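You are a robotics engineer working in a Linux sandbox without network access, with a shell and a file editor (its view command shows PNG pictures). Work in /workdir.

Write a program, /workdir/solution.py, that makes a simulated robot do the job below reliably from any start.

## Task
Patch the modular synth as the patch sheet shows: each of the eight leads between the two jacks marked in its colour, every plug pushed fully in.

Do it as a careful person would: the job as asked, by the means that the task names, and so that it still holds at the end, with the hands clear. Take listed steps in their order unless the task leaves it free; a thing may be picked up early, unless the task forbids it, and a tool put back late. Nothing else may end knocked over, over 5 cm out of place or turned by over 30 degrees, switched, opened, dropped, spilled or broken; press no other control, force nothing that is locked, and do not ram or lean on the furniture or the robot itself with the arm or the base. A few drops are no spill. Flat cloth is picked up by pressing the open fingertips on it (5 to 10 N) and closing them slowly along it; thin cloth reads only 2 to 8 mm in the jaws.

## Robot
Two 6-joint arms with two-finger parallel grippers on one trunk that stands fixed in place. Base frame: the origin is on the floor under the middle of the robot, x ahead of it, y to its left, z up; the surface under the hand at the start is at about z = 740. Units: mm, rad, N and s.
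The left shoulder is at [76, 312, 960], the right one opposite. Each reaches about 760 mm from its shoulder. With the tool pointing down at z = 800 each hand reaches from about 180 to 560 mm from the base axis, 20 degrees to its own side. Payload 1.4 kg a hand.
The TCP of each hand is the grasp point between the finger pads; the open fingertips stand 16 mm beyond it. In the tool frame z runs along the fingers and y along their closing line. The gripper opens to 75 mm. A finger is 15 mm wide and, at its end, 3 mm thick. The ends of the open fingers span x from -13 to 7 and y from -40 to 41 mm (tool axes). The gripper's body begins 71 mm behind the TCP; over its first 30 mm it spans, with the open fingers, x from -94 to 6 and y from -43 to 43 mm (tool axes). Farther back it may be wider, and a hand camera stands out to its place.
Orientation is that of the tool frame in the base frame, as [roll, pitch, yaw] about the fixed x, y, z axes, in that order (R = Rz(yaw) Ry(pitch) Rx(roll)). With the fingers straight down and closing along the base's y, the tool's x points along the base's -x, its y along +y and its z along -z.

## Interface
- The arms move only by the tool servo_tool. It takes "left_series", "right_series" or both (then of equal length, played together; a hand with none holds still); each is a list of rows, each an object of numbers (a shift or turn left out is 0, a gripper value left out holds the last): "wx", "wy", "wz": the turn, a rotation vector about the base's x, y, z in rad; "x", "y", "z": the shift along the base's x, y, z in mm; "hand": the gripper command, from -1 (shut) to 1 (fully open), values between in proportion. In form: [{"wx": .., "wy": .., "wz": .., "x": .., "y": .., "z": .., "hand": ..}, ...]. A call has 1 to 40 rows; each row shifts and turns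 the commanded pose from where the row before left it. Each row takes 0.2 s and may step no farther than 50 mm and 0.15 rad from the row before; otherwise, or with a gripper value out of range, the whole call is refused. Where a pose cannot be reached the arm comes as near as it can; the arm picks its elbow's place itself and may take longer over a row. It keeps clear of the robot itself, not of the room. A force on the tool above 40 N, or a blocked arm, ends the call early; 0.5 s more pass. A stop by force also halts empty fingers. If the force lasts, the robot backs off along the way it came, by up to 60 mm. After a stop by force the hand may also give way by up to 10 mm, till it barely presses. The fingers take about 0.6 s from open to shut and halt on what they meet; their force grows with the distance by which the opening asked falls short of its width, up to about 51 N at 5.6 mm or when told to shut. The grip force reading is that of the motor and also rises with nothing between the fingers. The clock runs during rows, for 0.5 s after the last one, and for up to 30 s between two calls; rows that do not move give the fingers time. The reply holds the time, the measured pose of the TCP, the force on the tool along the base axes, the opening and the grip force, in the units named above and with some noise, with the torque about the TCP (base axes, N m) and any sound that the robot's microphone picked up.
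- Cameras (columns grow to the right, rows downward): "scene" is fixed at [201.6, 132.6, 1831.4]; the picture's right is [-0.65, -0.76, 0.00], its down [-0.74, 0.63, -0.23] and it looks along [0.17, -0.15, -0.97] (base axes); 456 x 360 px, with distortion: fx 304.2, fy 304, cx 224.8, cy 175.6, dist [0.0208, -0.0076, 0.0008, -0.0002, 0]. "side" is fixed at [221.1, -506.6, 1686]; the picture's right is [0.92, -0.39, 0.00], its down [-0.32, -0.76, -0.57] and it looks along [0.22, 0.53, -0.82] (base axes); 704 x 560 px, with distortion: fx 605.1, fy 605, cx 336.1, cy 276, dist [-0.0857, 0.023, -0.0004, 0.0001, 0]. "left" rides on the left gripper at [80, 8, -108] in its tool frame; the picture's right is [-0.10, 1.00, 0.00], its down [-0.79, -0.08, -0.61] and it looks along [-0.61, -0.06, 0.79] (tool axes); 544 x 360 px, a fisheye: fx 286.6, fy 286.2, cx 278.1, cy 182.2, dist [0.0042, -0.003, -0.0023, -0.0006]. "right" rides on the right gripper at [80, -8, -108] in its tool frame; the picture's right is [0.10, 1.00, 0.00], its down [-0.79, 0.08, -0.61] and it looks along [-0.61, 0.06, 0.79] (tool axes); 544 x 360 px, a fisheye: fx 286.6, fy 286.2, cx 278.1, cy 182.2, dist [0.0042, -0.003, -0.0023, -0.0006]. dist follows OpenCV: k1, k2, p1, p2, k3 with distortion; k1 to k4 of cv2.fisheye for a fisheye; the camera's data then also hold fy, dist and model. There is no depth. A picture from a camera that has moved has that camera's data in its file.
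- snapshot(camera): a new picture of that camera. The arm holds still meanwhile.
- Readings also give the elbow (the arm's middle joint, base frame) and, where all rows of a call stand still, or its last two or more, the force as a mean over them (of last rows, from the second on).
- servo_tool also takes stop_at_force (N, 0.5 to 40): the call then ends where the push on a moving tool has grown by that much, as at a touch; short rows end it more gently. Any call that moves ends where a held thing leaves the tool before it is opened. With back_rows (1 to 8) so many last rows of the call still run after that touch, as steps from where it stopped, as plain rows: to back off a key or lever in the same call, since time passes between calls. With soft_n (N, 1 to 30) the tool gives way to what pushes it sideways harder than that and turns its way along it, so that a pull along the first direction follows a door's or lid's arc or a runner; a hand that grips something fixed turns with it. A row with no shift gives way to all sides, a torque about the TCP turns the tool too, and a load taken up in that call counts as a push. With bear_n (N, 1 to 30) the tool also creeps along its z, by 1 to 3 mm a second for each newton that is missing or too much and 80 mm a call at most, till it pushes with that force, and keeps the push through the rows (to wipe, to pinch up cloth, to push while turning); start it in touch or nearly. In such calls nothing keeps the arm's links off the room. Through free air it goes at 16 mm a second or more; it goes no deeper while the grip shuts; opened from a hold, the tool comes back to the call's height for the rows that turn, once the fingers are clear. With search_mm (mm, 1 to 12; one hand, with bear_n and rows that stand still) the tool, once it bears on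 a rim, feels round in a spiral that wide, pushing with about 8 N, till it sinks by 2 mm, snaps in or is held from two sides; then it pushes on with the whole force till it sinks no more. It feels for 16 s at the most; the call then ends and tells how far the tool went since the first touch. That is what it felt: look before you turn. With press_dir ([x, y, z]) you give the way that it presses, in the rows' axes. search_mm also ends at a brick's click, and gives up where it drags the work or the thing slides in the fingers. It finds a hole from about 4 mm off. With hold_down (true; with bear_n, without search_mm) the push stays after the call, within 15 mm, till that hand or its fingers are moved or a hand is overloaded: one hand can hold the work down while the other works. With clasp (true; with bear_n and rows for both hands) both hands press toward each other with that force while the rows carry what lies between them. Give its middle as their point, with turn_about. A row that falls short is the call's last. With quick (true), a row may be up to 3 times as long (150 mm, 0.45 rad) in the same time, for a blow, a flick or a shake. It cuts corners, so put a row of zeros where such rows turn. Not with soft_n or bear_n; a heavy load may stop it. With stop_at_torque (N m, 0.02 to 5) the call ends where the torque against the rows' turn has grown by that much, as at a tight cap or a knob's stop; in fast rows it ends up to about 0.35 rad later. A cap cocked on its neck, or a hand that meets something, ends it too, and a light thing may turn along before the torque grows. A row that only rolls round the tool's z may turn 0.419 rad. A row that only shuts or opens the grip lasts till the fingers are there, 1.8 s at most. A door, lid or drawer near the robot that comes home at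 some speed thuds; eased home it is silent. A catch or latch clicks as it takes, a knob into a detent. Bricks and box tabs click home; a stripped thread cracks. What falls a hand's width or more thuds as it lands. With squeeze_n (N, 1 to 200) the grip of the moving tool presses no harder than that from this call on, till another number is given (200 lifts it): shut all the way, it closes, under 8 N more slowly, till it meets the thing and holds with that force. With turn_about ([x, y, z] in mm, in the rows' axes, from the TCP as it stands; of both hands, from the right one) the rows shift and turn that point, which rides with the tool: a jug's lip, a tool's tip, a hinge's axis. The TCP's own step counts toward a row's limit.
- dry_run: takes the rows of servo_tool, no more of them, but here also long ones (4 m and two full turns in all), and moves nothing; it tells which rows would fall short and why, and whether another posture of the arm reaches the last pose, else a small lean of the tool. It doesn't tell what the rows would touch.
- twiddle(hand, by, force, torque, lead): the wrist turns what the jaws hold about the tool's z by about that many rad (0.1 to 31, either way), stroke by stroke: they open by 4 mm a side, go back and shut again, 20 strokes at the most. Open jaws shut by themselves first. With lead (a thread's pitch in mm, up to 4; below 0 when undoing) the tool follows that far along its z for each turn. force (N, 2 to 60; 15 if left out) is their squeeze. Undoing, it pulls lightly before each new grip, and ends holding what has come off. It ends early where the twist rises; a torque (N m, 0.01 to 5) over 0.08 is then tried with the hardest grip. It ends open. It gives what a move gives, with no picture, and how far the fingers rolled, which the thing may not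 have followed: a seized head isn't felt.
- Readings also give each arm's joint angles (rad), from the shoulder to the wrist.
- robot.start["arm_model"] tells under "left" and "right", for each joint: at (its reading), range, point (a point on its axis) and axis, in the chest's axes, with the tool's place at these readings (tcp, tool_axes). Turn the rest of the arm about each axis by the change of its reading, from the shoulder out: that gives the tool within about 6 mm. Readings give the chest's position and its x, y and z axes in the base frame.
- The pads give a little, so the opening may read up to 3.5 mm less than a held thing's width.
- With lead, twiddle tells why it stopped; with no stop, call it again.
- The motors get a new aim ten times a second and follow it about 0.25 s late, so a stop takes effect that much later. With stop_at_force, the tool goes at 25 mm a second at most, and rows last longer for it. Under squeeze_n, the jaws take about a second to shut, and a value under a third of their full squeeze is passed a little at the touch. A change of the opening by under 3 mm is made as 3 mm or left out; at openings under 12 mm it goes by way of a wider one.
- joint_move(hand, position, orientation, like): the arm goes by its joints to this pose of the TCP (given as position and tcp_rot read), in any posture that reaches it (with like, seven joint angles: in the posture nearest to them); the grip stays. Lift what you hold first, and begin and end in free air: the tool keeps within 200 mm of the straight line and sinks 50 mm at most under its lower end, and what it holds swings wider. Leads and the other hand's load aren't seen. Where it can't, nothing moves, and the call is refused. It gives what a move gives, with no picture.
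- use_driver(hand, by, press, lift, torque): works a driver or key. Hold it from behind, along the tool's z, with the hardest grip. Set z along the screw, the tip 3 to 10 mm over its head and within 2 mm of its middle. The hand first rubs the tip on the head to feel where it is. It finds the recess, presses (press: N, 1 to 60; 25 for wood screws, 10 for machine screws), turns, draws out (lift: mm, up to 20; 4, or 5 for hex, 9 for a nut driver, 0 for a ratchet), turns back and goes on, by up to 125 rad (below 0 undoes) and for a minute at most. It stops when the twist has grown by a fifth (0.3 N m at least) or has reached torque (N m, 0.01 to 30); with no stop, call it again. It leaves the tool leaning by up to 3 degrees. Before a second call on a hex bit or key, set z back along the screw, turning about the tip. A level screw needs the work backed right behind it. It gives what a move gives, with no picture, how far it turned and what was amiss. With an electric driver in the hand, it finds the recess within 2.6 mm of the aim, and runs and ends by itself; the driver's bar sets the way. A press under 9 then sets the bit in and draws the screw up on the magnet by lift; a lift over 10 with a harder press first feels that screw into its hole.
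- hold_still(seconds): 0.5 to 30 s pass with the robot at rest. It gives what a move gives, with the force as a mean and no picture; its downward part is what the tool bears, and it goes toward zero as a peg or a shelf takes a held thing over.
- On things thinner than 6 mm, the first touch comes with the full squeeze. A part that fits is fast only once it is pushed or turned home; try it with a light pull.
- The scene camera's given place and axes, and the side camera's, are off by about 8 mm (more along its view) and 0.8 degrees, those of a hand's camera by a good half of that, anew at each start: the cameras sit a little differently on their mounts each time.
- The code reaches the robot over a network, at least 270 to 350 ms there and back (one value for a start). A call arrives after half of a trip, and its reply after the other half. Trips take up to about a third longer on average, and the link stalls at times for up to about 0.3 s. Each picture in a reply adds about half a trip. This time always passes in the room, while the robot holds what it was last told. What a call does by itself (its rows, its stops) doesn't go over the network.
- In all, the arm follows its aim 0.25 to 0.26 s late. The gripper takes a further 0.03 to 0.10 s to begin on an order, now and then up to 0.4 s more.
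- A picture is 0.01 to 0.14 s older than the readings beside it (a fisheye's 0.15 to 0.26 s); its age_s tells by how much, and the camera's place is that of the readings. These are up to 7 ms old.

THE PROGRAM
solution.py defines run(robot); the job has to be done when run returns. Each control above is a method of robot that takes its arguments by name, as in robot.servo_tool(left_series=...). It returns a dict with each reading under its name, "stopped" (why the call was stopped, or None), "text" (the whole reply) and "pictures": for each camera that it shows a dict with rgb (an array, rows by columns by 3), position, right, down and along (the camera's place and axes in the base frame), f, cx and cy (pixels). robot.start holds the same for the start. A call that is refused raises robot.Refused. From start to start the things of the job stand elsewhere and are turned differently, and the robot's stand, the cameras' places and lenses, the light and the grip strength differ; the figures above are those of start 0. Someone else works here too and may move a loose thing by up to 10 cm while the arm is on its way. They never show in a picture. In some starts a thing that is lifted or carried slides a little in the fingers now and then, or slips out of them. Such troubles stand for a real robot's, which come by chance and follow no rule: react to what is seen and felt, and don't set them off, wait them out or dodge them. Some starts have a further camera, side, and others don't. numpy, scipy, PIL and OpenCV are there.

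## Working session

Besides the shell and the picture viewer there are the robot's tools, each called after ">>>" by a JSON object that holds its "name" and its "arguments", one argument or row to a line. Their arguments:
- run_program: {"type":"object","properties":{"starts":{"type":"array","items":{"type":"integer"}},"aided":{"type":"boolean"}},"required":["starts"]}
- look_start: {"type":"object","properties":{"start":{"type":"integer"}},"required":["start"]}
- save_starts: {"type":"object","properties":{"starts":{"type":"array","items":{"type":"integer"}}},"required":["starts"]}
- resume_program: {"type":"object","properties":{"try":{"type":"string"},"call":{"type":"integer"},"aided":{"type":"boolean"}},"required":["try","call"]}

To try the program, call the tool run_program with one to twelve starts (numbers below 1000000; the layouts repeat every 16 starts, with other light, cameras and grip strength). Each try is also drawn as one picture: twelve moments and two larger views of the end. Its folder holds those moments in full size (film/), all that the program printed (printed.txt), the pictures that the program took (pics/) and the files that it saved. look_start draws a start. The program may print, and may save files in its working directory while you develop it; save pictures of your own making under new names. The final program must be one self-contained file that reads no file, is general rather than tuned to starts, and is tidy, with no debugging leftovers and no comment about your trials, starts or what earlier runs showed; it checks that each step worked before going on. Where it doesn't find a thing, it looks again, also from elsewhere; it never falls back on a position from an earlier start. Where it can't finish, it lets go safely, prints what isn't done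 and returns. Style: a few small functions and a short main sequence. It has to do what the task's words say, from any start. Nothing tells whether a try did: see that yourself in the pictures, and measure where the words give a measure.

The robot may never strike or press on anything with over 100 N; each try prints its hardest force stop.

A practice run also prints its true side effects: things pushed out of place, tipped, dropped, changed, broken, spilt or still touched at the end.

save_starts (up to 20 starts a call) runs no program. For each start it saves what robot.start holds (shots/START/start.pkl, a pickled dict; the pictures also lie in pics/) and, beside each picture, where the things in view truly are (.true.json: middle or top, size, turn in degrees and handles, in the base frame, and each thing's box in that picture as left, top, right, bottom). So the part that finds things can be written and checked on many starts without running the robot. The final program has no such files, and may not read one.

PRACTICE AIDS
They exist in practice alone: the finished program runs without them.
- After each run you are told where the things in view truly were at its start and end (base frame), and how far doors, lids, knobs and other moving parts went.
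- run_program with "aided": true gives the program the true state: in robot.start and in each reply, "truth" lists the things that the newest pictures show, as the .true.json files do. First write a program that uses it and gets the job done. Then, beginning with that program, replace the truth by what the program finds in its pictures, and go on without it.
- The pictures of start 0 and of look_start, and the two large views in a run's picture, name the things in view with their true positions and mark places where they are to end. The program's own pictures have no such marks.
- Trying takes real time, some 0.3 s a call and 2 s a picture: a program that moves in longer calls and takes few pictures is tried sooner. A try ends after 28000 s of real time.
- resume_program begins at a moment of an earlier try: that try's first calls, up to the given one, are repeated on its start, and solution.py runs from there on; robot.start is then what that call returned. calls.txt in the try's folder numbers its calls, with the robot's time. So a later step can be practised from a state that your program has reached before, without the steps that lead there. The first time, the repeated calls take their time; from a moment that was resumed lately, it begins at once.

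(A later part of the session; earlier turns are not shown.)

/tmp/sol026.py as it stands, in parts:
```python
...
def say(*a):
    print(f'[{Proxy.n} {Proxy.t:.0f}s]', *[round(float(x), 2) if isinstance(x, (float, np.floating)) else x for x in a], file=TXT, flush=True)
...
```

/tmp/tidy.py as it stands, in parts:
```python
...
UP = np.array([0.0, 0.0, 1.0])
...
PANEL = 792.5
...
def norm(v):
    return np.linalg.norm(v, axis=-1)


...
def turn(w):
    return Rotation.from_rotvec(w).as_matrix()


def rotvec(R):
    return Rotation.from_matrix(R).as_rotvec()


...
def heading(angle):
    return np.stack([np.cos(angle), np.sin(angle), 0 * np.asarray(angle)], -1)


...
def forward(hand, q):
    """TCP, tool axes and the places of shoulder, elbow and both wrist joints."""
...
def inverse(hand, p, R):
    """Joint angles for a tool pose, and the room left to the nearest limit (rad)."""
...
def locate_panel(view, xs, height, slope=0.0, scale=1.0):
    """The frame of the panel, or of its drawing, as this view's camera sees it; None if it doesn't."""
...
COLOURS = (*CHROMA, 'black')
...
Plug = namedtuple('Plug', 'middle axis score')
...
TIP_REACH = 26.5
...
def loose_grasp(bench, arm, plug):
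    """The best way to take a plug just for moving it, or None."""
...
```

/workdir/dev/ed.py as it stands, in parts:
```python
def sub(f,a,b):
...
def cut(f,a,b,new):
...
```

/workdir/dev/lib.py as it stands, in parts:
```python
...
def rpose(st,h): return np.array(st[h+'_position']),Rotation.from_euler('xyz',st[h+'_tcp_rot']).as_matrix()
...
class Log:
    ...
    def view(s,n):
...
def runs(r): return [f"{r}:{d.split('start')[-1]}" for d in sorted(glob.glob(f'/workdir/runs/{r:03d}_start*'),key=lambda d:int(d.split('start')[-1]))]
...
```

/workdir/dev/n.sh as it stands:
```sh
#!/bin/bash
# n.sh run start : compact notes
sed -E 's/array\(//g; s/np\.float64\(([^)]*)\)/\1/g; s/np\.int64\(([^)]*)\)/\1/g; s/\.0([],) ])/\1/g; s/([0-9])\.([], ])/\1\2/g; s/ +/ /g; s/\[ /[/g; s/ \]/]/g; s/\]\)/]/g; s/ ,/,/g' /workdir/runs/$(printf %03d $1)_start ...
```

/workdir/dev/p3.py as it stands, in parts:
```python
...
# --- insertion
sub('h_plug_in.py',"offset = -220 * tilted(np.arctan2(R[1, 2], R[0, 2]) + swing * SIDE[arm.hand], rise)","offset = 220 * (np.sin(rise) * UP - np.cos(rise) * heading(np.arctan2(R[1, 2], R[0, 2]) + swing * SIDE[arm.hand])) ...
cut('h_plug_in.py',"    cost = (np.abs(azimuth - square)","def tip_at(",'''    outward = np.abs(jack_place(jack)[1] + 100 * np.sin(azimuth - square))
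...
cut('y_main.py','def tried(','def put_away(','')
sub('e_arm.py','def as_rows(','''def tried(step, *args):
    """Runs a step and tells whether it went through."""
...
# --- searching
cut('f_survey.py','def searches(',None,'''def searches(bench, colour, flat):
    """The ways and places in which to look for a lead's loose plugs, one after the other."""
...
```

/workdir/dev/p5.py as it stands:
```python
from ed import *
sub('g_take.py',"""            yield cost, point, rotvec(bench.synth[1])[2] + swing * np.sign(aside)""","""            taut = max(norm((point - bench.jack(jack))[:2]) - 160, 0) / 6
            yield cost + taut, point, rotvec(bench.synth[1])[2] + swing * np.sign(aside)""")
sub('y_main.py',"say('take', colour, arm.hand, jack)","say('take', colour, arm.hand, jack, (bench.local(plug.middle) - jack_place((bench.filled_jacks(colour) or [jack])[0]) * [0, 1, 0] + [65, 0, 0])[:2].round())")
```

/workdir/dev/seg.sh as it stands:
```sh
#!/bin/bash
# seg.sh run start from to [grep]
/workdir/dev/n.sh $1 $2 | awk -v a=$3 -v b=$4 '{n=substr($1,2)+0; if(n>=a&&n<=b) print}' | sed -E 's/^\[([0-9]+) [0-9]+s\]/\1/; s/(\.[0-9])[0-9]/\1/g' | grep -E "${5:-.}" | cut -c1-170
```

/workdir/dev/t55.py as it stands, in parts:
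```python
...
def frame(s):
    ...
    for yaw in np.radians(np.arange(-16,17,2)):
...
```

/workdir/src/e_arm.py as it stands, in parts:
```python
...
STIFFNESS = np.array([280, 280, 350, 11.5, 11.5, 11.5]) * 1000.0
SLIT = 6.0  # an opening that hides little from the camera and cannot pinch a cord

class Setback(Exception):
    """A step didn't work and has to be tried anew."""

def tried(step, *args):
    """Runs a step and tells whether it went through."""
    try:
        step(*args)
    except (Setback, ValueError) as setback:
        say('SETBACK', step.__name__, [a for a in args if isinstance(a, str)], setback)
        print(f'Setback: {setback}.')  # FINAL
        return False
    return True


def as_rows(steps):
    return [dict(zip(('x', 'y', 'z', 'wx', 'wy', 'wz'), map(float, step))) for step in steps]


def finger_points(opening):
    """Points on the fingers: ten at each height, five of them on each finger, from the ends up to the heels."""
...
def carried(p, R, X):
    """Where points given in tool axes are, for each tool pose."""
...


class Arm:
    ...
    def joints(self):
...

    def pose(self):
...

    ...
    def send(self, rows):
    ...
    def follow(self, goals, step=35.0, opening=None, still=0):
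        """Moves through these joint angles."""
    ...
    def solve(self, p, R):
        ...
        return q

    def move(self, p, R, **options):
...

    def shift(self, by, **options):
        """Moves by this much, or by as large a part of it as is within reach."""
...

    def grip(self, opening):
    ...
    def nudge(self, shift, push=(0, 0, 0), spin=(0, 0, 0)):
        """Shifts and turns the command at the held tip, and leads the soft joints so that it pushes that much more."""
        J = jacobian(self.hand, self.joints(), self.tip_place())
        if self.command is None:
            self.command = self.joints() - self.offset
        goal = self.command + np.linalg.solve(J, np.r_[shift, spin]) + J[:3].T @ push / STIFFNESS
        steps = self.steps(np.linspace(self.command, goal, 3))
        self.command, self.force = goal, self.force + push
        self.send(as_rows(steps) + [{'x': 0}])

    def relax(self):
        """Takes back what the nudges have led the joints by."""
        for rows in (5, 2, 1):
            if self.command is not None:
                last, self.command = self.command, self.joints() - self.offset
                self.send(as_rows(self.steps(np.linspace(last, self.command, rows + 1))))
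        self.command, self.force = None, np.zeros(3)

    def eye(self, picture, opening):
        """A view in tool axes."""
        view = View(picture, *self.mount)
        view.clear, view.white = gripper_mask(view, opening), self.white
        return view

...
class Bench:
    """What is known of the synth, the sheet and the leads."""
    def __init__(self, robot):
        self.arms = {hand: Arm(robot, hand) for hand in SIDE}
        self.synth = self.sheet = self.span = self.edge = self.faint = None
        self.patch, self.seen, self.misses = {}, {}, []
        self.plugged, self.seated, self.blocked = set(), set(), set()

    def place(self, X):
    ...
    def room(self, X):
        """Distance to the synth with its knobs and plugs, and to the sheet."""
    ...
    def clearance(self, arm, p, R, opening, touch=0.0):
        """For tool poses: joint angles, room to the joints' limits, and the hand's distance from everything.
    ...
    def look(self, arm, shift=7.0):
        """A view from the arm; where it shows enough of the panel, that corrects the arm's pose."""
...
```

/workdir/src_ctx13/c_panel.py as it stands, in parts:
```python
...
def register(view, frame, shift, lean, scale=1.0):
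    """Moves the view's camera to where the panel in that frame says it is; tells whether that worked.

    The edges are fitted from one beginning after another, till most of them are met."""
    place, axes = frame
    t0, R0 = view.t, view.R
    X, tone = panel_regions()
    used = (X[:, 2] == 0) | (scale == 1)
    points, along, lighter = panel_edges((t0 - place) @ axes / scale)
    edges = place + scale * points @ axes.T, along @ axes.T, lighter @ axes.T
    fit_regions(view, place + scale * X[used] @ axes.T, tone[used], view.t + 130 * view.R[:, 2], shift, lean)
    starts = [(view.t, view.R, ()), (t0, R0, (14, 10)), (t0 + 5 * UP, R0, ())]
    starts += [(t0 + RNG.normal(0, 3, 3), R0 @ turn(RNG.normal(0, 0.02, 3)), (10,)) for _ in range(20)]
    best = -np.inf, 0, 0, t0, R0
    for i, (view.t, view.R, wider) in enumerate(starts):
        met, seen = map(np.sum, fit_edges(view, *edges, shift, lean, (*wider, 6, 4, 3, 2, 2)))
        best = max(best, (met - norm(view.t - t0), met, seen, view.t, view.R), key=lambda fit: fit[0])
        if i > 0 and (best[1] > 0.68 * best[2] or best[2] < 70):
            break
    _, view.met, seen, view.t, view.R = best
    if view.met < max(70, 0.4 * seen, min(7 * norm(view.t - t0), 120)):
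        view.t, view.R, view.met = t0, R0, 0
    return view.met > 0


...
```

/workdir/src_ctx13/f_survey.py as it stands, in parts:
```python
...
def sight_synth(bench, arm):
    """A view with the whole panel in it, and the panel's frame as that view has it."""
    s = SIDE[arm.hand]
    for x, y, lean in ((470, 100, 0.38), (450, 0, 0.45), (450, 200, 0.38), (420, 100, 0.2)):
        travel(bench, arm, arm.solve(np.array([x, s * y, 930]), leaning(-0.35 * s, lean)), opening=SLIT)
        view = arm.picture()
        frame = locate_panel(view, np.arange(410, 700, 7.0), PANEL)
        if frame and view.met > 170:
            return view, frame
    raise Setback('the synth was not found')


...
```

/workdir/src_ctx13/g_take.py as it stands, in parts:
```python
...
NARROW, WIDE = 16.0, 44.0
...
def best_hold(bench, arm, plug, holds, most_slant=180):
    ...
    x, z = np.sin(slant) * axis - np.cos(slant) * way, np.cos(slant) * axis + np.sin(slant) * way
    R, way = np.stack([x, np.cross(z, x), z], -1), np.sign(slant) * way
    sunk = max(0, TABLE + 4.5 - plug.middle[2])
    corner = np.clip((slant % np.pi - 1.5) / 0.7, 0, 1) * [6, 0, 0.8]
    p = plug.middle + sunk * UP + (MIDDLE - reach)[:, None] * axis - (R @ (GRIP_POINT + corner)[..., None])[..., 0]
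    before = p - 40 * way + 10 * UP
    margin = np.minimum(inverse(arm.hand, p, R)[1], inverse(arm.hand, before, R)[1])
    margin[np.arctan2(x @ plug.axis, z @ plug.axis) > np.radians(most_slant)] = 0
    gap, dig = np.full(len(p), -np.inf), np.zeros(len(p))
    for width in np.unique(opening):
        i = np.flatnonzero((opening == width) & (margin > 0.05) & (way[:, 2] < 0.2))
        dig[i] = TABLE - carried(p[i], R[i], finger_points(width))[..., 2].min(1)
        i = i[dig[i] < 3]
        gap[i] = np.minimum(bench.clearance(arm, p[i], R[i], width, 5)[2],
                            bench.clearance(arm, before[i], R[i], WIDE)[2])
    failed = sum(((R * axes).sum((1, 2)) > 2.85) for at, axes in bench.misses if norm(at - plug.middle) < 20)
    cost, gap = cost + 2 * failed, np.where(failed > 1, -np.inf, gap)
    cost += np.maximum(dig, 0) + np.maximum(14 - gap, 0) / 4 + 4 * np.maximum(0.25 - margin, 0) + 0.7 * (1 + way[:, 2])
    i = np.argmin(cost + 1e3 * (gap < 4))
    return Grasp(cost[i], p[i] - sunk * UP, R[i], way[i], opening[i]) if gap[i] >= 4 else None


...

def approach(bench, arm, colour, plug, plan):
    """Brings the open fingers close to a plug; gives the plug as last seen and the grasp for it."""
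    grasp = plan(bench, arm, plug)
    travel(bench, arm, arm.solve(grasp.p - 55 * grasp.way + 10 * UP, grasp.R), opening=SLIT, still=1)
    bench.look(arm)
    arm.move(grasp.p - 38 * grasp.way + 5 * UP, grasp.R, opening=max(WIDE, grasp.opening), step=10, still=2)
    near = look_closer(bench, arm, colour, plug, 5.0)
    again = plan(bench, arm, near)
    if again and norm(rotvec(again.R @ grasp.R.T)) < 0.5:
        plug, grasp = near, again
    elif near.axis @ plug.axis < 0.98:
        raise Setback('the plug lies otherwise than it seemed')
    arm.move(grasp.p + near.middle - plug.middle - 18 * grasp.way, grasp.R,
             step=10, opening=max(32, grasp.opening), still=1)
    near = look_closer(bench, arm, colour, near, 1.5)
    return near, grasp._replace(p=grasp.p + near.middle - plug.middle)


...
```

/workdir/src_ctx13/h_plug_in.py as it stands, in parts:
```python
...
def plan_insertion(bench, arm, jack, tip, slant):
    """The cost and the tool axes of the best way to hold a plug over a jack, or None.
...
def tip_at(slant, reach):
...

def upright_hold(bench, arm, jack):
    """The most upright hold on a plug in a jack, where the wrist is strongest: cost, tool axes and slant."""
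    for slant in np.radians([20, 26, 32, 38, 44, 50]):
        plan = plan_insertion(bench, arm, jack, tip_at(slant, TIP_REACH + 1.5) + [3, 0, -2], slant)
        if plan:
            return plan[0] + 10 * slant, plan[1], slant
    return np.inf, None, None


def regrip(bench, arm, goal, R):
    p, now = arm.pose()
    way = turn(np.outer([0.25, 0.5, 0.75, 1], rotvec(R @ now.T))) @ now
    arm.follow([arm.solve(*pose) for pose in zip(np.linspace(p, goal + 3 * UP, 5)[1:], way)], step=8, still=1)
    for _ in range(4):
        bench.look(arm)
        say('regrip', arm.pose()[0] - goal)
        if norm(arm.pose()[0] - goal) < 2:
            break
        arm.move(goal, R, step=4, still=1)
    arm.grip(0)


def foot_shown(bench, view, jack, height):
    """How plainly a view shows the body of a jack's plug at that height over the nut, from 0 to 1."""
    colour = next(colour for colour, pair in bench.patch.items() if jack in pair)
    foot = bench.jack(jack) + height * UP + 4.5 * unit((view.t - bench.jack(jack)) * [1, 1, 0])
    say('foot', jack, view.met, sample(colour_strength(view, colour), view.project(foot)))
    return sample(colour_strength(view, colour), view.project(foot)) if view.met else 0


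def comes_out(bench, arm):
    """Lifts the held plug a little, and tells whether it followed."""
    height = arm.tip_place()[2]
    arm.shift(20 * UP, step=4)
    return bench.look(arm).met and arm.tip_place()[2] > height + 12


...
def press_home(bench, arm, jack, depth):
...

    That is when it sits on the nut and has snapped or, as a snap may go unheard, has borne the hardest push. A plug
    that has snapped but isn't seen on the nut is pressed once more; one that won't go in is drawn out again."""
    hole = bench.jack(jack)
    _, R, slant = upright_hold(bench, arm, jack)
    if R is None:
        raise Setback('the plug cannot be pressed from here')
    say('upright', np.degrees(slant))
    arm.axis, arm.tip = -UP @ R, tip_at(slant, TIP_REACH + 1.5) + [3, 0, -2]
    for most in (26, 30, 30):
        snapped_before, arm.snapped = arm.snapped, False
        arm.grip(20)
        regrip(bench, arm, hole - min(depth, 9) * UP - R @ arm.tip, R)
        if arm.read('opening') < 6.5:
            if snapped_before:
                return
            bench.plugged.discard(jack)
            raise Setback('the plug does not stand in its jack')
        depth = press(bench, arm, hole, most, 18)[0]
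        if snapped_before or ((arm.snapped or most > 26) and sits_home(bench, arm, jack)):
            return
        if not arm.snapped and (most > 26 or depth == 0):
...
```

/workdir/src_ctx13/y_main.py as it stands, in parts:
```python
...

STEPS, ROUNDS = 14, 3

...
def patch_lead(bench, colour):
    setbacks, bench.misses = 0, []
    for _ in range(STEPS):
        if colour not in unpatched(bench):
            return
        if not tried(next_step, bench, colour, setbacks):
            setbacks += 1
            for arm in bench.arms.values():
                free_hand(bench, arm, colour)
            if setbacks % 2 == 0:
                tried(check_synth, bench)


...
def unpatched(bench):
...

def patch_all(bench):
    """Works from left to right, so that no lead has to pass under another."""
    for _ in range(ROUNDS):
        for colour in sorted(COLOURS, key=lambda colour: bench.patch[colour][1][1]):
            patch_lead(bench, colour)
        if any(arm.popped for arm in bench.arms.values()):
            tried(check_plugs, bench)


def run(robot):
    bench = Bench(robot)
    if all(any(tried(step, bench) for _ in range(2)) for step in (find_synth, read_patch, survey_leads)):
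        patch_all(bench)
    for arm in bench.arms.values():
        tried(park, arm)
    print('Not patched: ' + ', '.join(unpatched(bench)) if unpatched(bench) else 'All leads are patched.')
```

```bash
cd /workdir; dev/seg.sh 33 50 1286 1330; grep -n "popped" runs/033_start50/solution.py; dev/seg.sh 33 40 1 4000 "foot|pop" | tail -40 | cut -c1-60 | paste - - - -
```

```text
1287 push True [-1.1 0.0 -7.8] cmd [2.5 -1.5 -31.5] felt [7.6 -6.1 20.9] 4 []
1289 push True [-0.8 0.0 -7.8] cmd [4.8 -3.3 -36] felt [4.8 -0.8 22.7] 5 []
1291 push False [9.2 -5.2 10.9] cmd [6.2 -3.5 -40.5] felt [-1.1 -1.2 11.3] 6 []
1293 push False [4.5 -5.5 12.3] cmd [5.9 -3.9 -45] felt [3.8 -1.6 2.4] 7 []
1295 push False [-0.8 -4.2 13.2] cmd [7.0 -4.4 -49.5] felt [5.9 -3.6 1.4] 8 []
1297 heard pop
1300 DONE pink (1, 11) False
1309 foot (0, 1) 132 1.0
1309 foot (0, 7) 132 0.989900115172866
1309 foot (1, 2) 132 1.0
1309 foot (1, 5) 132 1.0
1309 foot (0, 0) 132 1.0
1309 foot (1, 11) 132 0.0
1309 foot (1, 11) 190 0.0
1309 foot (1, 11) 144 0.0
1309 foot (1, 11) 0 0.0
1309 foot (0, 3) 132 0.606166653372288
1309 foot (1, 8) 132 0.0
1309 foot (1, 8) 190 1.0
1309 foot (1, 4) 132 0.911689614051395
1309 foot (0, 6) 132 1.0
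1309 foot (0, 2) 132 0.970730238707409
1309 foot (0, 5) 132 0.694193159404074
1309 foot (1, 10) 132 0.0
1309 foot (1, 10) 190 1.0
1309 foot (1, 6) 132 0.886393182077862
1309 foot (0, 8) 132 0.85
1309 foot (1, 9) 132 1.0
1309 calibrate [0.1 -0.0 0] -0.0 [1.2 -0.3 -0.3 -2.4 1.2 2.1 -1.2 -0.3 0.1 -0.3 -0.2 1.8] [46, 41]
1314 upright 20.0
1317 regrip [-1.0 0.2 1.1]
1318 SETBACK next_step ['pink'] the plug does not stand in its jack
1321 calibrate [0 0 0] 0 [1.2 -0.3 -0.3 -2.4 1.2 2.1 -1.2 -0.3 0.1 -0.3 -0.2 1.8] [46, 41]
1324 met 139 []
1327 met 0 []
1330 met 122 [0.7]
1330 found pink [([451, -79, 744], -81, 0, 0.7)] [] None
1330 take pink right (1, 11) [-33 -66]
629:        self.snapped = self.popped = False
672:        self.popped |= 'pop' in str(self.reading.get('heard'))
1780:        arm.popped = False
1792:        if any(arm.popped for arm in bench.arms.values()):
1296 foot (0, 3) 140 0.861402286679518	1394 foot (1, 8) 126 1.0	1547 foot (0, 5) 170 1.0	1613 foot (1, 9) 158 1.0
1753 foot (0, 7) 179 0.962630405879237	1825 foot (0, 8) 174 1.0	1943 foot (1, 10) 92 1.0	2013 foot (0, 6) 113 1.0
2150 foot (1, 11) 130 1.0	2162 foot (0, 1) 109 1.0	2162 foot (0, 7) 109 0.0	2162 foot (0, 7) 100 1.0
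2162 foot (1, 2) 109 1.0	2162 foot (1, 5) 109 1.0	2162 foot (0, 0) 109 1.0	2162 foot (1, 11) 109 0.0
2162 foot (1, 11) 100 0.0	2162 foot (1, 11) 137 1.0	2162 foot (0, 3) 109 1.0	2162 foot (1, 8) 109 0.5
2162 foot (1, 4) 109 0.0	2162 foot (1, 4) 100 0.0	2162 foot (1, 4) 137 0.0	2162 foot (1, 4) 116 0.0
2162 foot (0, 6) 109 1.0	2162 foot (0, 2) 109 0.0	2162 foot (0, 2) 100 0.0	2162 foot (0, 2) 137 0.0
2162 foot (0, 2) 116 0.0	2162 foot (0, 5) 109 1.0	2162 foot (1, 10) 109 0.0	2162 foot (1, 10) 100 0.0
2162 foot (1, 10) 137 1.0	2162 foot (1, 6) 109 0.971270267072177	2162 foot (0, 8) 109 0.0	2162 foot (0, 8) 100 0.0
2162 foot (0, 8) 137 1.0	2162 foot (1, 9) 109 0.0	2162 foot (1, 9) 100 0.0	2162 foot (1, 9) 137 0.929691501301496
```

```bash
cd /workdir; grep -c "SETBACK check" runs/0{27,29,30,33}_start*/notes.txt | grep -v ":0"; cd dev; cat > e14.py <<'EOF'
from ed import *
# 1
sub('c_panel.py','''    The edges are fitted from one beginning after another, till most of them are met."""''',
'''    The edges are fitted from one beginning after another, till most of them are met. A grazing view tells nothing."""''')
sub('c_panel.py','''    if view.met < max(70, 0.4 * seen, min(7 * norm(view.t - t0), 120)):
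''','''    if view.met < max(70, 0.4 * seen, min(7 * norm(view.t - t0), 120)) or (view.t - place) @ axes[:, 2] < 8:
''')
# 2, 3
sub('e_arm.py','''SLIT = 6.0 ''','''MOST_LEAD = 0.44  # how far the command may turn ahead of the hand before the wrist gives up
SLIT = 6.0 ''')
sub('e_arm.py','''        steps = self.steps(np.linspace(self.command, goal, 3))
''','''        if norm(self.steps(np.array([self.command, self.joints() - self.offset, goal]))[:, 3:]).max() > MOST_LEAD:
            raise Setback('the wrist can push no harder')
        steps = self.steps(np.linspace(self.command, goal, 3))
''')
cut('e_arm.py','    def relax(self):','    def eye(','''    def relax(self):
        """Takes back what the nudges have led the joints by, and follows the hand while it springs back a little."""
        most = np.inf
        for rows in (5, 2, 1) if self.command is not None else ():
            steps = self.steps(np.linspace(self.command, self.joints() - self.offset, rows + 1))
            if norm(steps[:, :3]).sum() > most:
                break
            self.command, most = self.joints() - self.offset, norm(steps[:, :3]).sum() / 3 + 5
            self.send(as_rows(steps))
        self.command, self.force = None, np.zeros(3)

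''')
sub('e_arm.py','''def tried(step, *args):
    """Runs a step and tells whether it went through."""
    try:
        step(*args)
''','''def tried(step, *args, **options):
    """Runs a step and tells whether it went through."""
    try:
        step(*args, **options)
''')
# 5
sub('h_plug_in.py','''    arm.shift(20 * UP, step=4)
    return''','''    tried(arm.shift, 20 * UP, step=4)
    return''')
sub('h_plug_in.py','''    arm.axis, arm.tip = -UP @ R, tip_at(slant, TIP_REACH + 1.5) + [3, 0, -2]
    for most in (26, 30, 30):
        snapped_before, arm.snapped = arm.snapped, False
        arm.grip(20)
        regrip(bench, arm, hole - min(depth, 9) * UP - R @ arm.tip, R)
''','''    for most in (26, 30, 30):
        snapped_before, arm.snapped = arm.snapped, False
        arm.grip(20)
        regrip(bench, arm, hole - min(depth, 9) * UP, R, slant)
''')
cut('h_plug_in.py','def regrip(','def foot_shown','''def regrip(bench, arm, tip, R, slant):
    """Shuts the open fingers on a plug that stands in a jack with its tip at that place."""
    (p, now), goal = arm.pose(), tip - R @ pressing_tip(slant)
    way = turn(np.outer([0.25, 0.5, 0.75, 1], rotvec(R @ now.T))) @ now
    arm.follow([arm.solve(*pose) for pose in zip(np.linspace(p, goal + 3 * UP, 5)[1:], way)], step=8, still=1)
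    for _ in range(4):
        bench.look(arm)
        say('regrip', arm.pose()[0] - goal)
        if norm(arm.pose()[0] - goal) < 2:
            break
        arm.move(goal, R, step=4, still=1)
    arm.axis, arm.tip = -UP @ R, pressing_tip(slant) + ((goal - arm.pose()[0]) * [1, 1, 0]) @ R * [1, 0, 1]
    arm.grip(0)


''')
sub('h_plug_in.py','''def upright_hold(''','''def pressing_tip(slant):
    return tip_at(slant, TIP_REACH + 1.5) + [3, 0, -2]


def upright_hold(''')
sub('h_plug_in.py','''plan_insertion(bench, arm, jack, tip_at(slant, TIP_REACH + 1.5) + [3, 0, -2], slant)''','''plan_insertion(bench, arm, jack, pressing_tip(slant), slant)''')
EOF
python e14.py; dev=1; ./seg.sh 33 40 549 660
```

```text
549 hover [0.5 0.2 3.9]
551 hover [1.3 -0.0 2.3]
553 hover [1.5 -0.1 2.1]
555 hover [2.2 1.3 1.8]
558 push True [0.3 1.2 -0.3] cmd [0 0 -4.5] felt [1.3 -1.3 3.6] 0 []
560 push True [0.9 -0.2 -3.0] cmd [0 0 -9] felt [3.4 -2.6 5.2] 0 []
562 push True [0.4 0.0 -7.0] cmd [1.0 -0.7 -13.5] felt [5.3 -4.4 7.4] 0 []
566 upright 20.0
569 regrip [-9.7 3.9 -0.4]
571 regrip [-7.9 2.4 -2.6]
573 regrip [-6.5 2 -4.9]
575 regrip [-6.3 1.4 -0.8]
579 push True [-3.7 2.6 -11.8] cmd [0 0 -4.5] felt [-3.4 0.3 2.8] 0 []
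581 push True [-3.6 2.4 -11.9] cmd [-1.0 0.0 -9] felt [-0.2 -1.7 9.6] 0 []
583 push True [-3.6 2.6 -11.9] cmd [-1.0 -0.4 -13.5] felt [-7.2 4.4 8.6] 0 []
585 push True [-3.7 2.5 -11.9] cmd [-3.2 0.9 -18] felt [-4 1.1 10.4] 0 []
587 push True [-4.7 3.3 -11.8] cmd [-4.4 1.2 -22.5] felt [-2.7 -0.3 10.3] 1 []
591 STOP stopped in row 6 (left hand): the force on the tool passed its limit at 40 N (the readings are from after the stop); the commanded pose is now the mea
591 SETBACK next_step ['orange'] a move was stopped
597 check synth 213 [0.6 -0.2 1.7]
597 calibrate [-0.3 -0.4 0] -0.0 [-2.9 0.5 -0.3 3.3 -0.6 -3.6 2.9 -0.2 -0.6 -3 0.7 0.8] [26, 20]
602 upright 20.0
605 regrip [-1.1 -0.6 2.1]
607 regrip [0.0 0.1 0.6]
608 SETBACK next_step ['orange'] the plug does not stand in its jack
611 calibrate [0.1 0.2 0] 0.0 [-3 0.5 -0.3 3.3 -0.6 -3.6 2.9 -0.2 -0.7 -3 0.7 0.8] [26, 22]
614 met 147 []
617 met 141 [0.6]
620 met 174 [0.6, 0.5, 0.5]
623 met 157 [0.6, 0.6, 0.5, 0.5, 0.5, 0.5]
623 found orange [([514, -14, 797], 43, 41, 0.6)] [] None
623 take orange left (1, 5) [31 -7]
628 closer [6.4 -7.4 2.4] 18.7 0.3
630 closer [-4.4 0.7 1.3] 0.2 0.4
632 down 6.3 1.8 [-1.5 1.4 0.3] 0.0
633 down 3.0 0.1 [2.3 -2.4 4] -0.0
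634 down 2.5 -0.4 [1.8 -2.4 6.3] -0.0
635 opening 8.3 tip [15.7 0 31.2] slant 48.2 cost 3.0 way [-0.4 -0.4 -0.7] short 2.5 28 twist -0.2
637 heard pop, pop
639 plan (1, 5) left az -30.5 lean 48.2 cost 0.5 eye 44.7
652 held [127, 178, 182] [0, 0, 0, 0] 235.1
653 plan (1, 5) left az -30.5 lean 48.2 cost 0.5 eye 44.7
```

```bash
cd /workdir/dev; cat > e15.py <<'EOF'
from ed import *
sub('h_plug_in.py','''    arm.axis, arm.tip = -UP @ R, pressing_tip(slant) + ((goal - arm.pose()[0]) * [1, 1, 0]) @ R * [1, 0, 1]
''','''    p, now = arm.pose()
    arm.axis, arm.tip = -UP @ R, (tip - p) @ now * [1, 0, 1]
''')
# 6
sub('g_take.py','''        gap[i] = np.minimum(bench.clearance(arm, p[i], R[i], width, 5)[2],
                            bench.clearance(arm, before[i], R[i], WIDE)[2])
''','''        gap[i] = np.min([bench.clearance(arm, p[i], R[i], width, 5)[2],
                         bench.clearance(arm, p[i] - 22 * way[i], R[i], width, 5)[2],
                         bench.clearance(arm, before[i], R[i], WIDE)[2]], axis=0)
''')
sub('g_take.py','''def approach(''','''def widest(bench, grasp, most, backs):
    """The widest opening, up to the most, with which the fingers clear the synth at these distances before a grasp."""
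    places = grasp.p - np.outer(backs, grasp.way)
    return next((opening for opening in np.arange(most, grasp.opening, -4)
                 if bench.room(carried(places, grasp.R, finger_points(opening))).min() > 5), grasp.opening)


def approach(''')
sub('g_take.py','''grasp.R, opening=max(WIDE, grasp.opening), step=10, still=2)
''','''grasp.R,
             step=10, opening=widest(bench, grasp, WIDE, [36, 28]), still=2)
''')
sub('g_take.py','''step=10, opening=max(32, grasp.opening), still=1)''','''step=10, opening=widest(bench, grasp, 32, [28, 18, 12]), still=1)''')
# 7
sub('f_survey.py','''    frame = locate_panel(view, np.arange(410, 700, 7.0), PANEL)
    say('check synth', view.met, frame and frame[0] - bench.synth[0])
    if frame and (norm(frame[0] - bench.synth[0]) > 9 or norm(rotvec(frame[1] @ bench.synth[1].T)) > 0.04):
''','''    frame = locate_panel(view, np.arange(410, 700, 7.0), PANEL) or sight_synth(bench, arm)[1]
    say('check synth', view.met, frame and frame[0] - bench.synth[0])
    if norm(frame[0] - bench.synth[0]) > 9 or norm(rotvec(frame[1] @ bench.synth[1].T)) > 0.04:
''')
sub('e_arm.py','''def as_rows(''','''def insist(step, *args):
    """Runs a step without which the job cannot go on, up to three times."""
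    if not any(tried(step, *args) for _ in range(2)):
        step(*args)


def as_rows(''')
sub('e_arm.py','''        self.patch, self.seen, self.misses = {}, {}, []
''','''        self.patch, self.seen, self.misses, self.failures = {}, {}, [], dict.fromkeys(COLOURS, 0)
''')
sub('y_main.py','STEPS, ROUNDS = 14, 3','STEPS, ROUNDS, TURNS = 14, 3, 16')
sub('y_main.py','''            if setbacks % 2 == 0:
                tried(check_synth, bench)
''','''            insist(check_synth, bench)
    bench.failures[colour] += 1
''')
cut('y_main.py','def patch_all(',None,'''def patch_all(bench):
    """Works from left to right, so that no lead has to pass under another; a lead that fails is put off."""
    for _ in range(TURNS):
        waiting = [colour for colour in unpatched(bench) if bench.failures[colour] < ROUNDS]
        if not waiting:
            return
        patch_lead(bench, min(waiting, key=lambda colour: (bench.failures[colour], bench.patch[colour][1][1])))
        if any(arm.popped for arm in bench.arms.values()):
            tried(check_plugs, bench)


def run(robot):
    bench = Bench(robot)
    try:
        for step in (find_synth, read_patch, survey_leads):
            insist(step, bench)
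        patch_all(bench)
        tried(check_plugs, bench)
        patch_all(bench)
    except (Setback, ValueError) as setback:
        print(f'Giving up: {setback}.')
    for arm in bench.arms.values():
        tried(park, arm)
    print('Not patched: ' + ', '.join(unpatched(bench)) if unpatched(bench) else 'All leads are patched.')
''')
EOF
python e15.py; ./seg.sh 33 45 470 640 | grep -v "met \|calibrate" | head -60
```

```text
474 hover [-2.1 0.0 1.8]
476 hover [-1.6 0.2 2.3]
478 hover [-0.3 0.0 1.8]
481 push True [-1.4 -0.9 -0.1] cmd [0 0 -4.5] felt [2.4 -0.7 3.3] 0 []
483 push True [-0.8 -1.5 -1.1] cmd [0 0 -9] felt [4.4 -1.3 4] 0 []
485 push True [-1.1 -1.6 -3.1] cmd [0 0 -13.5] felt [5.9 0.3 5.6] 0 []
487 push True [-0.5 -1.7 -4.8] cmd [1.7 0.0 -18] felt [11.5 -1.8 4.9] 0 []
489 push True [-1.8 -8.1 -5.2] cmd [5.2 -0.4 -22.5] felt [16.1 -3.4 3.4] 0 []
495 SETBACK next_step ['yellow'] the hole was not found
496 lay [422.0 270.1 744.5] 72.3 0 4.1
499 down 9.3 -0.4 [1.5 -1.7 -1.5] -0.0
500 down 7.2 -0.6 [-2.8 1.3 0.4] -0.0
501 down 4.1 0.6 [-1.6 1.7 1.7] 0.0
502 down 2.9 0.3 [-0.1 -0.8 4] -0.0
503 down 1.8 0.4 [-1.1 -2.5 8.3] 0.0
508 check synth 219 [-1.0 -1.8 2.5]
512 found yellow [([436, 262, 752], 79, 22, 0.7)] [] None
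512 take yellow left (0, 2) [-61 92]
516 closer [-8.9 -8.0 0.3] 0.0 0.0
516 SETBACK next_step ['yellow'] the plug is no longer there
523 found yellow [([481, 266, 748], 39, 11, 0.7)] [] None
523 relocate yellow left
527 closer [-0.1 -1.5 -0.9] 1.5 0.9
528 STOP stopped in row 3 (left hand): the force on the tool passed its limit at 48 N (the readings are from after the stop); the commanded pose is now the mea
528 SETBACK next_step ['yellow'] a move was stopped
533 check synth 225 [-0.5 0.2 1.5]
537 found yellow [([481, 266, 747], 38, 12, 0.7)] [] None
537 relocate yellow left
541 closer [0.0 -1.4 -0.6] 1.7 0.9
542 STOP stopped in row 3 (left hand): the force on the tool passed its limit at 54 N (the readings are from after the stop); the commanded pose is now the mea
542 SETBACK next_step ['yellow'] a move was stopped
549 found yellow [([481, 266, 747], 39, 10, 0.7)] [] None
549 relocate yellow left
553 closer [1.1 -1.8 -0.6] 0.3 0.8
555 closer [-0.2 0.0 -0.3] 1.1 0.7
557 down 6.0 2.4 [-4.9 1 2.3] -0.0
558 down 4.5 3.2 [-10.9 1.1 13.5] -0.0
559 opening 7.7 tip [-9.5 0 32.9] slant -48.5 cost 13.1 way [0.2 -0.3 -0.9] short 4.5 25.7 twist -24.8
560 lay [420.5 235.5 744.5] 72.4 -0 6.2
563 down 10.5 -0.0 [0.1 -0.2 0.4] 0.0
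564 down 7.1 -0.5 [0.5 -0.8 0.9] 0.0
565 down 5.6 0.0 [-2.8 -0.7 6.1] 0.0
566 down 4.9 0.0 [-1.2 -4.6 11.5] 0.0
567 down 4.1 0.3 [-2.8 -6.1 15.7] -0.0
574 found yellow [([426, 228, 752], 76, 24, 0.8)] [] None
574 take yellow left (0, 2) [-69 58]
578 closer [15.2 10.8 -0.7] 2.6 0.9
580 closer [1.2 -5.2 -0.2] 0.1 0.0
580 SETBACK next_step ['yellow'] the plug is no longer there
585 check synth 223 [-0.0 1.7 1.3]
589 found yellow [([478, 243, 747], 26, 12, 0.7)] [] None
589 relocate yellow left
593 closer [-0.3 -0.8 -0.5] 1.2 0.9
594 STOP stopped in row 3 (left hand): the force on the tool passed its limit at 61 N (the readings are from after the stop); the commanded pose is now the mea
594 SETBACK next_step ['yellow'] a move was stopped
601 found yellow [([478, 244, 746], 28, 11, 0.8)] [] None
601 relocate yellow left
605 closer [0.4 -0.4 0.4] 1.2 0.9
606 STOP stopped in row 3 (left hand): the force on the tool passed its limit at 53 N (the readings are from after the stop); the commanded pose is now the mea
606 SETBACK next_step ['yellow'] a move was stopped
```

```bash
cd /workdir/dev; cat > t114.py <<'EOF'
# room of the fingers along the approach that was stopped, and what the new code would do
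from lib import *
L=Log('33:45')
class Rb: start=L.start; Refused=Exception
for n,mid,az,sl in ((527,(481,264.5,747),39,11),(593,(478,242.5,746.5),26,12)):
    l=L.looks[n]; b=Bench(Rb); st=l['state']; b.synth,b.sheet,b.patch,b.plugged,b.edge=st['synth'],st['sheet'],st['patch'],st['plugged'],st['edge']
    arm=b.arms['left']
    r=L.calls[n+1]; print(n,'opening asked',(r['kw']['left_series'][0]['hand']+1)*37.5,'before',L.calls[n]['r']['left_opening'])
    for k in (n-1,n+1):
        p,R=rpose(L.calls[k]['r'],'left'); q=inverse('left',p,R)[0]+st['arms']['left']['offset']; p,R,_=forward('left',q)
        print('  at',k,p,[round(b.room(carried(p,R,finger_points(o))).min(),1) for o in (16,26,32,44)])
    plug=Plug(np.array(mid,float),np.cos(np.radians(sl))*heading(np.radians(az))-np.sin(np.radians(sl))*UP,1)
    for h in b.arms:
        g=loose_grasp(b,b.arms[h],plug)
        if g: print('  new',h,round(g.cost,1),g.way,g.opening,widest(b,g,WIDE,[36,28]),widest(b,g,32,[28,18,12]),[[round(b.room(carried(g.p-k*g.way,g.R,finger_points(o))).min()) for k in (38,28,22,18,9,0)] for o in (g.opening,32,44)])
EOF
python t114.py
```

```text
Traceback (most recent call last):
  File "/workdir/dev/t114.py", line 8, in <module>
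    r=L.calls[n+1]; print(n,'opening asked',(r['kw']['left_series'][0]['hand']+1)*37.5,'before',L.calls[n]['r']['left_opening'])
                                                                                                ~~~~~~~~~~~~~~~^^^^^^^^^^^^^^^^
KeyError: 'left_opening'
```

```bash
cd /workdir/dev; sed -i "s/L.calls\[n\]\['r'\]\['left_opening'\]/L.calls[n-1]['r']['left_opening']/" t114.py; python t114.py
```

```text
527 opening asked 32.0 before 44.0
  at 526 [472.18 281.66 800.86] [np.float64(6.2), np.float64(3.3), np.float64(2.4), np.float64(1.9)]
  at 528 [474.   279.87 800.09] [np.float64(4.2), np.float64(1.4), np.float64(1.2), np.float64(-0.2)]
  new left 8.0 [ 0.08 -0.38 -0.92] 22.0 22.0 22.0 [[3, 2, 2, 1, 1, 0], [0, -1, -1, -2, -3, -3], [-3, -5, -5, -6, -7, -7]]
593 opening asked 32.0 before 44.0
  at 592 [473.5  259.07 799.09] [np.float64(4.6), np.float64(2.1), np.float64(1.0), np.float64(2.0)]
  at 594 [473.27 258.43 797.61] [np.float64(4.8), np.float64(2.3), np.float64(0.8), np.float64(0.4)]
  new left 8.6 [-0.03 -0.39 -0.92] 22.0 22.0 22.0 [[2, 1, 1, 0, 0, -1], [0, -1, -1, -1, -2, -3], [-3, -4, -4, -4, -4, -5]]
```

```bash
cd /workdir/dev; cat > e16.py <<'EOF'
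from ed import *
sub('g_take.py','''    gap, dig = np.full(len(p), -np.inf), np.zeros(len(p))
''','''    gap, dig, passing = np.full(len(p), -np.inf), np.zeros(len(p)), np.zeros(len(p))
''')
sub('g_take.py','''        gap[i] = np.min([bench.clearance(arm, p[i], R[i], width, 5)[2],
                         bench.clearance(arm, p[i] - 22 * way[i], R[i], width, 5)[2],
                         bench.clearance(arm, before[i], R[i], WIDE)[2]], axis=0)
''','''        gap[i] = np.minimum(bench.clearance(arm, p[i], R[i], width, 5)[2],
                            bench.clearance(arm, before[i], R[i], WIDE)[2])
        passing[i] = bench.room(carried(p[i] - 28 * way[i], R[i], finger_points(width))).min(1)
''')
sub('g_take.py','''    cost, gap = cost + 2 * failed, np.where(failed > 1, -np.inf, gap)
''','''    cost, gap = cost + 2 * failed + np.maximum(6 - passing, 0), np.where(failed > 1, -np.inf, gap)
''')
EOF
python e16.py; python t114.py
```

```text
527 opening asked 32.0 before 44.0
  at 526 [472.18 281.66 800.86] [np.float64(6.2), np.float64(3.3), np.float64(2.4), np.float64(1.9)]
  at 528 [474.   279.87 800.09] [np.float64(4.2), np.float64(1.4), np.float64(1.2), np.float64(-0.2)]
  new left 10.5 [ 0.13 -0.44 -0.89] 22.0 22.0 22.0 [[6, 4, 3, 3, 2, 0], [3, 1, 0, 0, -2, -3], [-1, -3, -4, -4, -6, -7]]
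593 opening asked 32.0 before 44.0
  at 592 [473.5  259.07 799.09] [np.float64(4.6), np.float64(2.1), np.float64(1.0), np.float64(2.0)]
  at 594 [473.27 258.43 797.61] [np.float64(4.8), np.float64(2.3), np.float64(0.8), np.float64(0.4)]
  new left 13.5 [-0.03 -0.39 -0.92] 22.0 22.0 22.0 [[2, 1, 1, 0, 0, -1], [0, -1, -1, -1, -2, -3], [-3, -4, -4, -4, -4, -5]]
```

```bash
cd /workdir/dev; cat > t115.py <<'EOF'
from lib import *
tot=0
for r in runs(33)+runs(30):
    L=Log(r)
    class Rb: start=L.start; Refused=Exception
    b=Bench(Rb); ns=[n for n,l in L.looks.items() if l['caller']=='look_closer']; out=[]
    for n in ns:
        if n+2 not in ns: continue
        st=L.looks[n]['state']; b.synth,b.sheet,b.plugged=st['synth'],st['sheet'],st['plugged']; h=L.looks[n]['hand']; P=[]
        for k in (n-1,n+1):
            p,R=rpose(L.calls[k]['r'],h); p,R,_=forward(h,inverse(h,p,R)[0]+st['arms'][h]['offset']); P.append((p,R))
        mid=(P[0][0]+P[1][0])/2; tot+=1
        a=min(b.room(carried(x,P[0][1],finger_points(44))).min() for x in (P[0][0],mid)); c=min(b.room(carried(x,P[1][1],finger_points(32))).min() for x in (mid,P[1][0]))
        if min(a,c)<5: out.append(f'{n}:{a:.0f}/{c:.0f}')
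    print(r,*out)
print(tot)
EOF
python t115.py
```

```text
33:40 1040:-2/1 1405:3/9 2335:2/2
33:43
33:44
33:45 553:-1/2 632:-1/1
33:47 779:1/6
33:48
33:50 1335:4/-2 1358:3/9
33:53
33:57
33:62 309:5/8
30:30 1502:12/4 2621:13/4
30:32 701:4/7 739:5/3 1703:3/4 2139:10/3 2213:3/-0 2231:3/2 2249:6/1 2281:4/4 2305:1/4 2323:8/5
30:33 577:4/8
30:36
30:38 841:0/3
30:41
30:46
30:51
30:55
30:58
446
```

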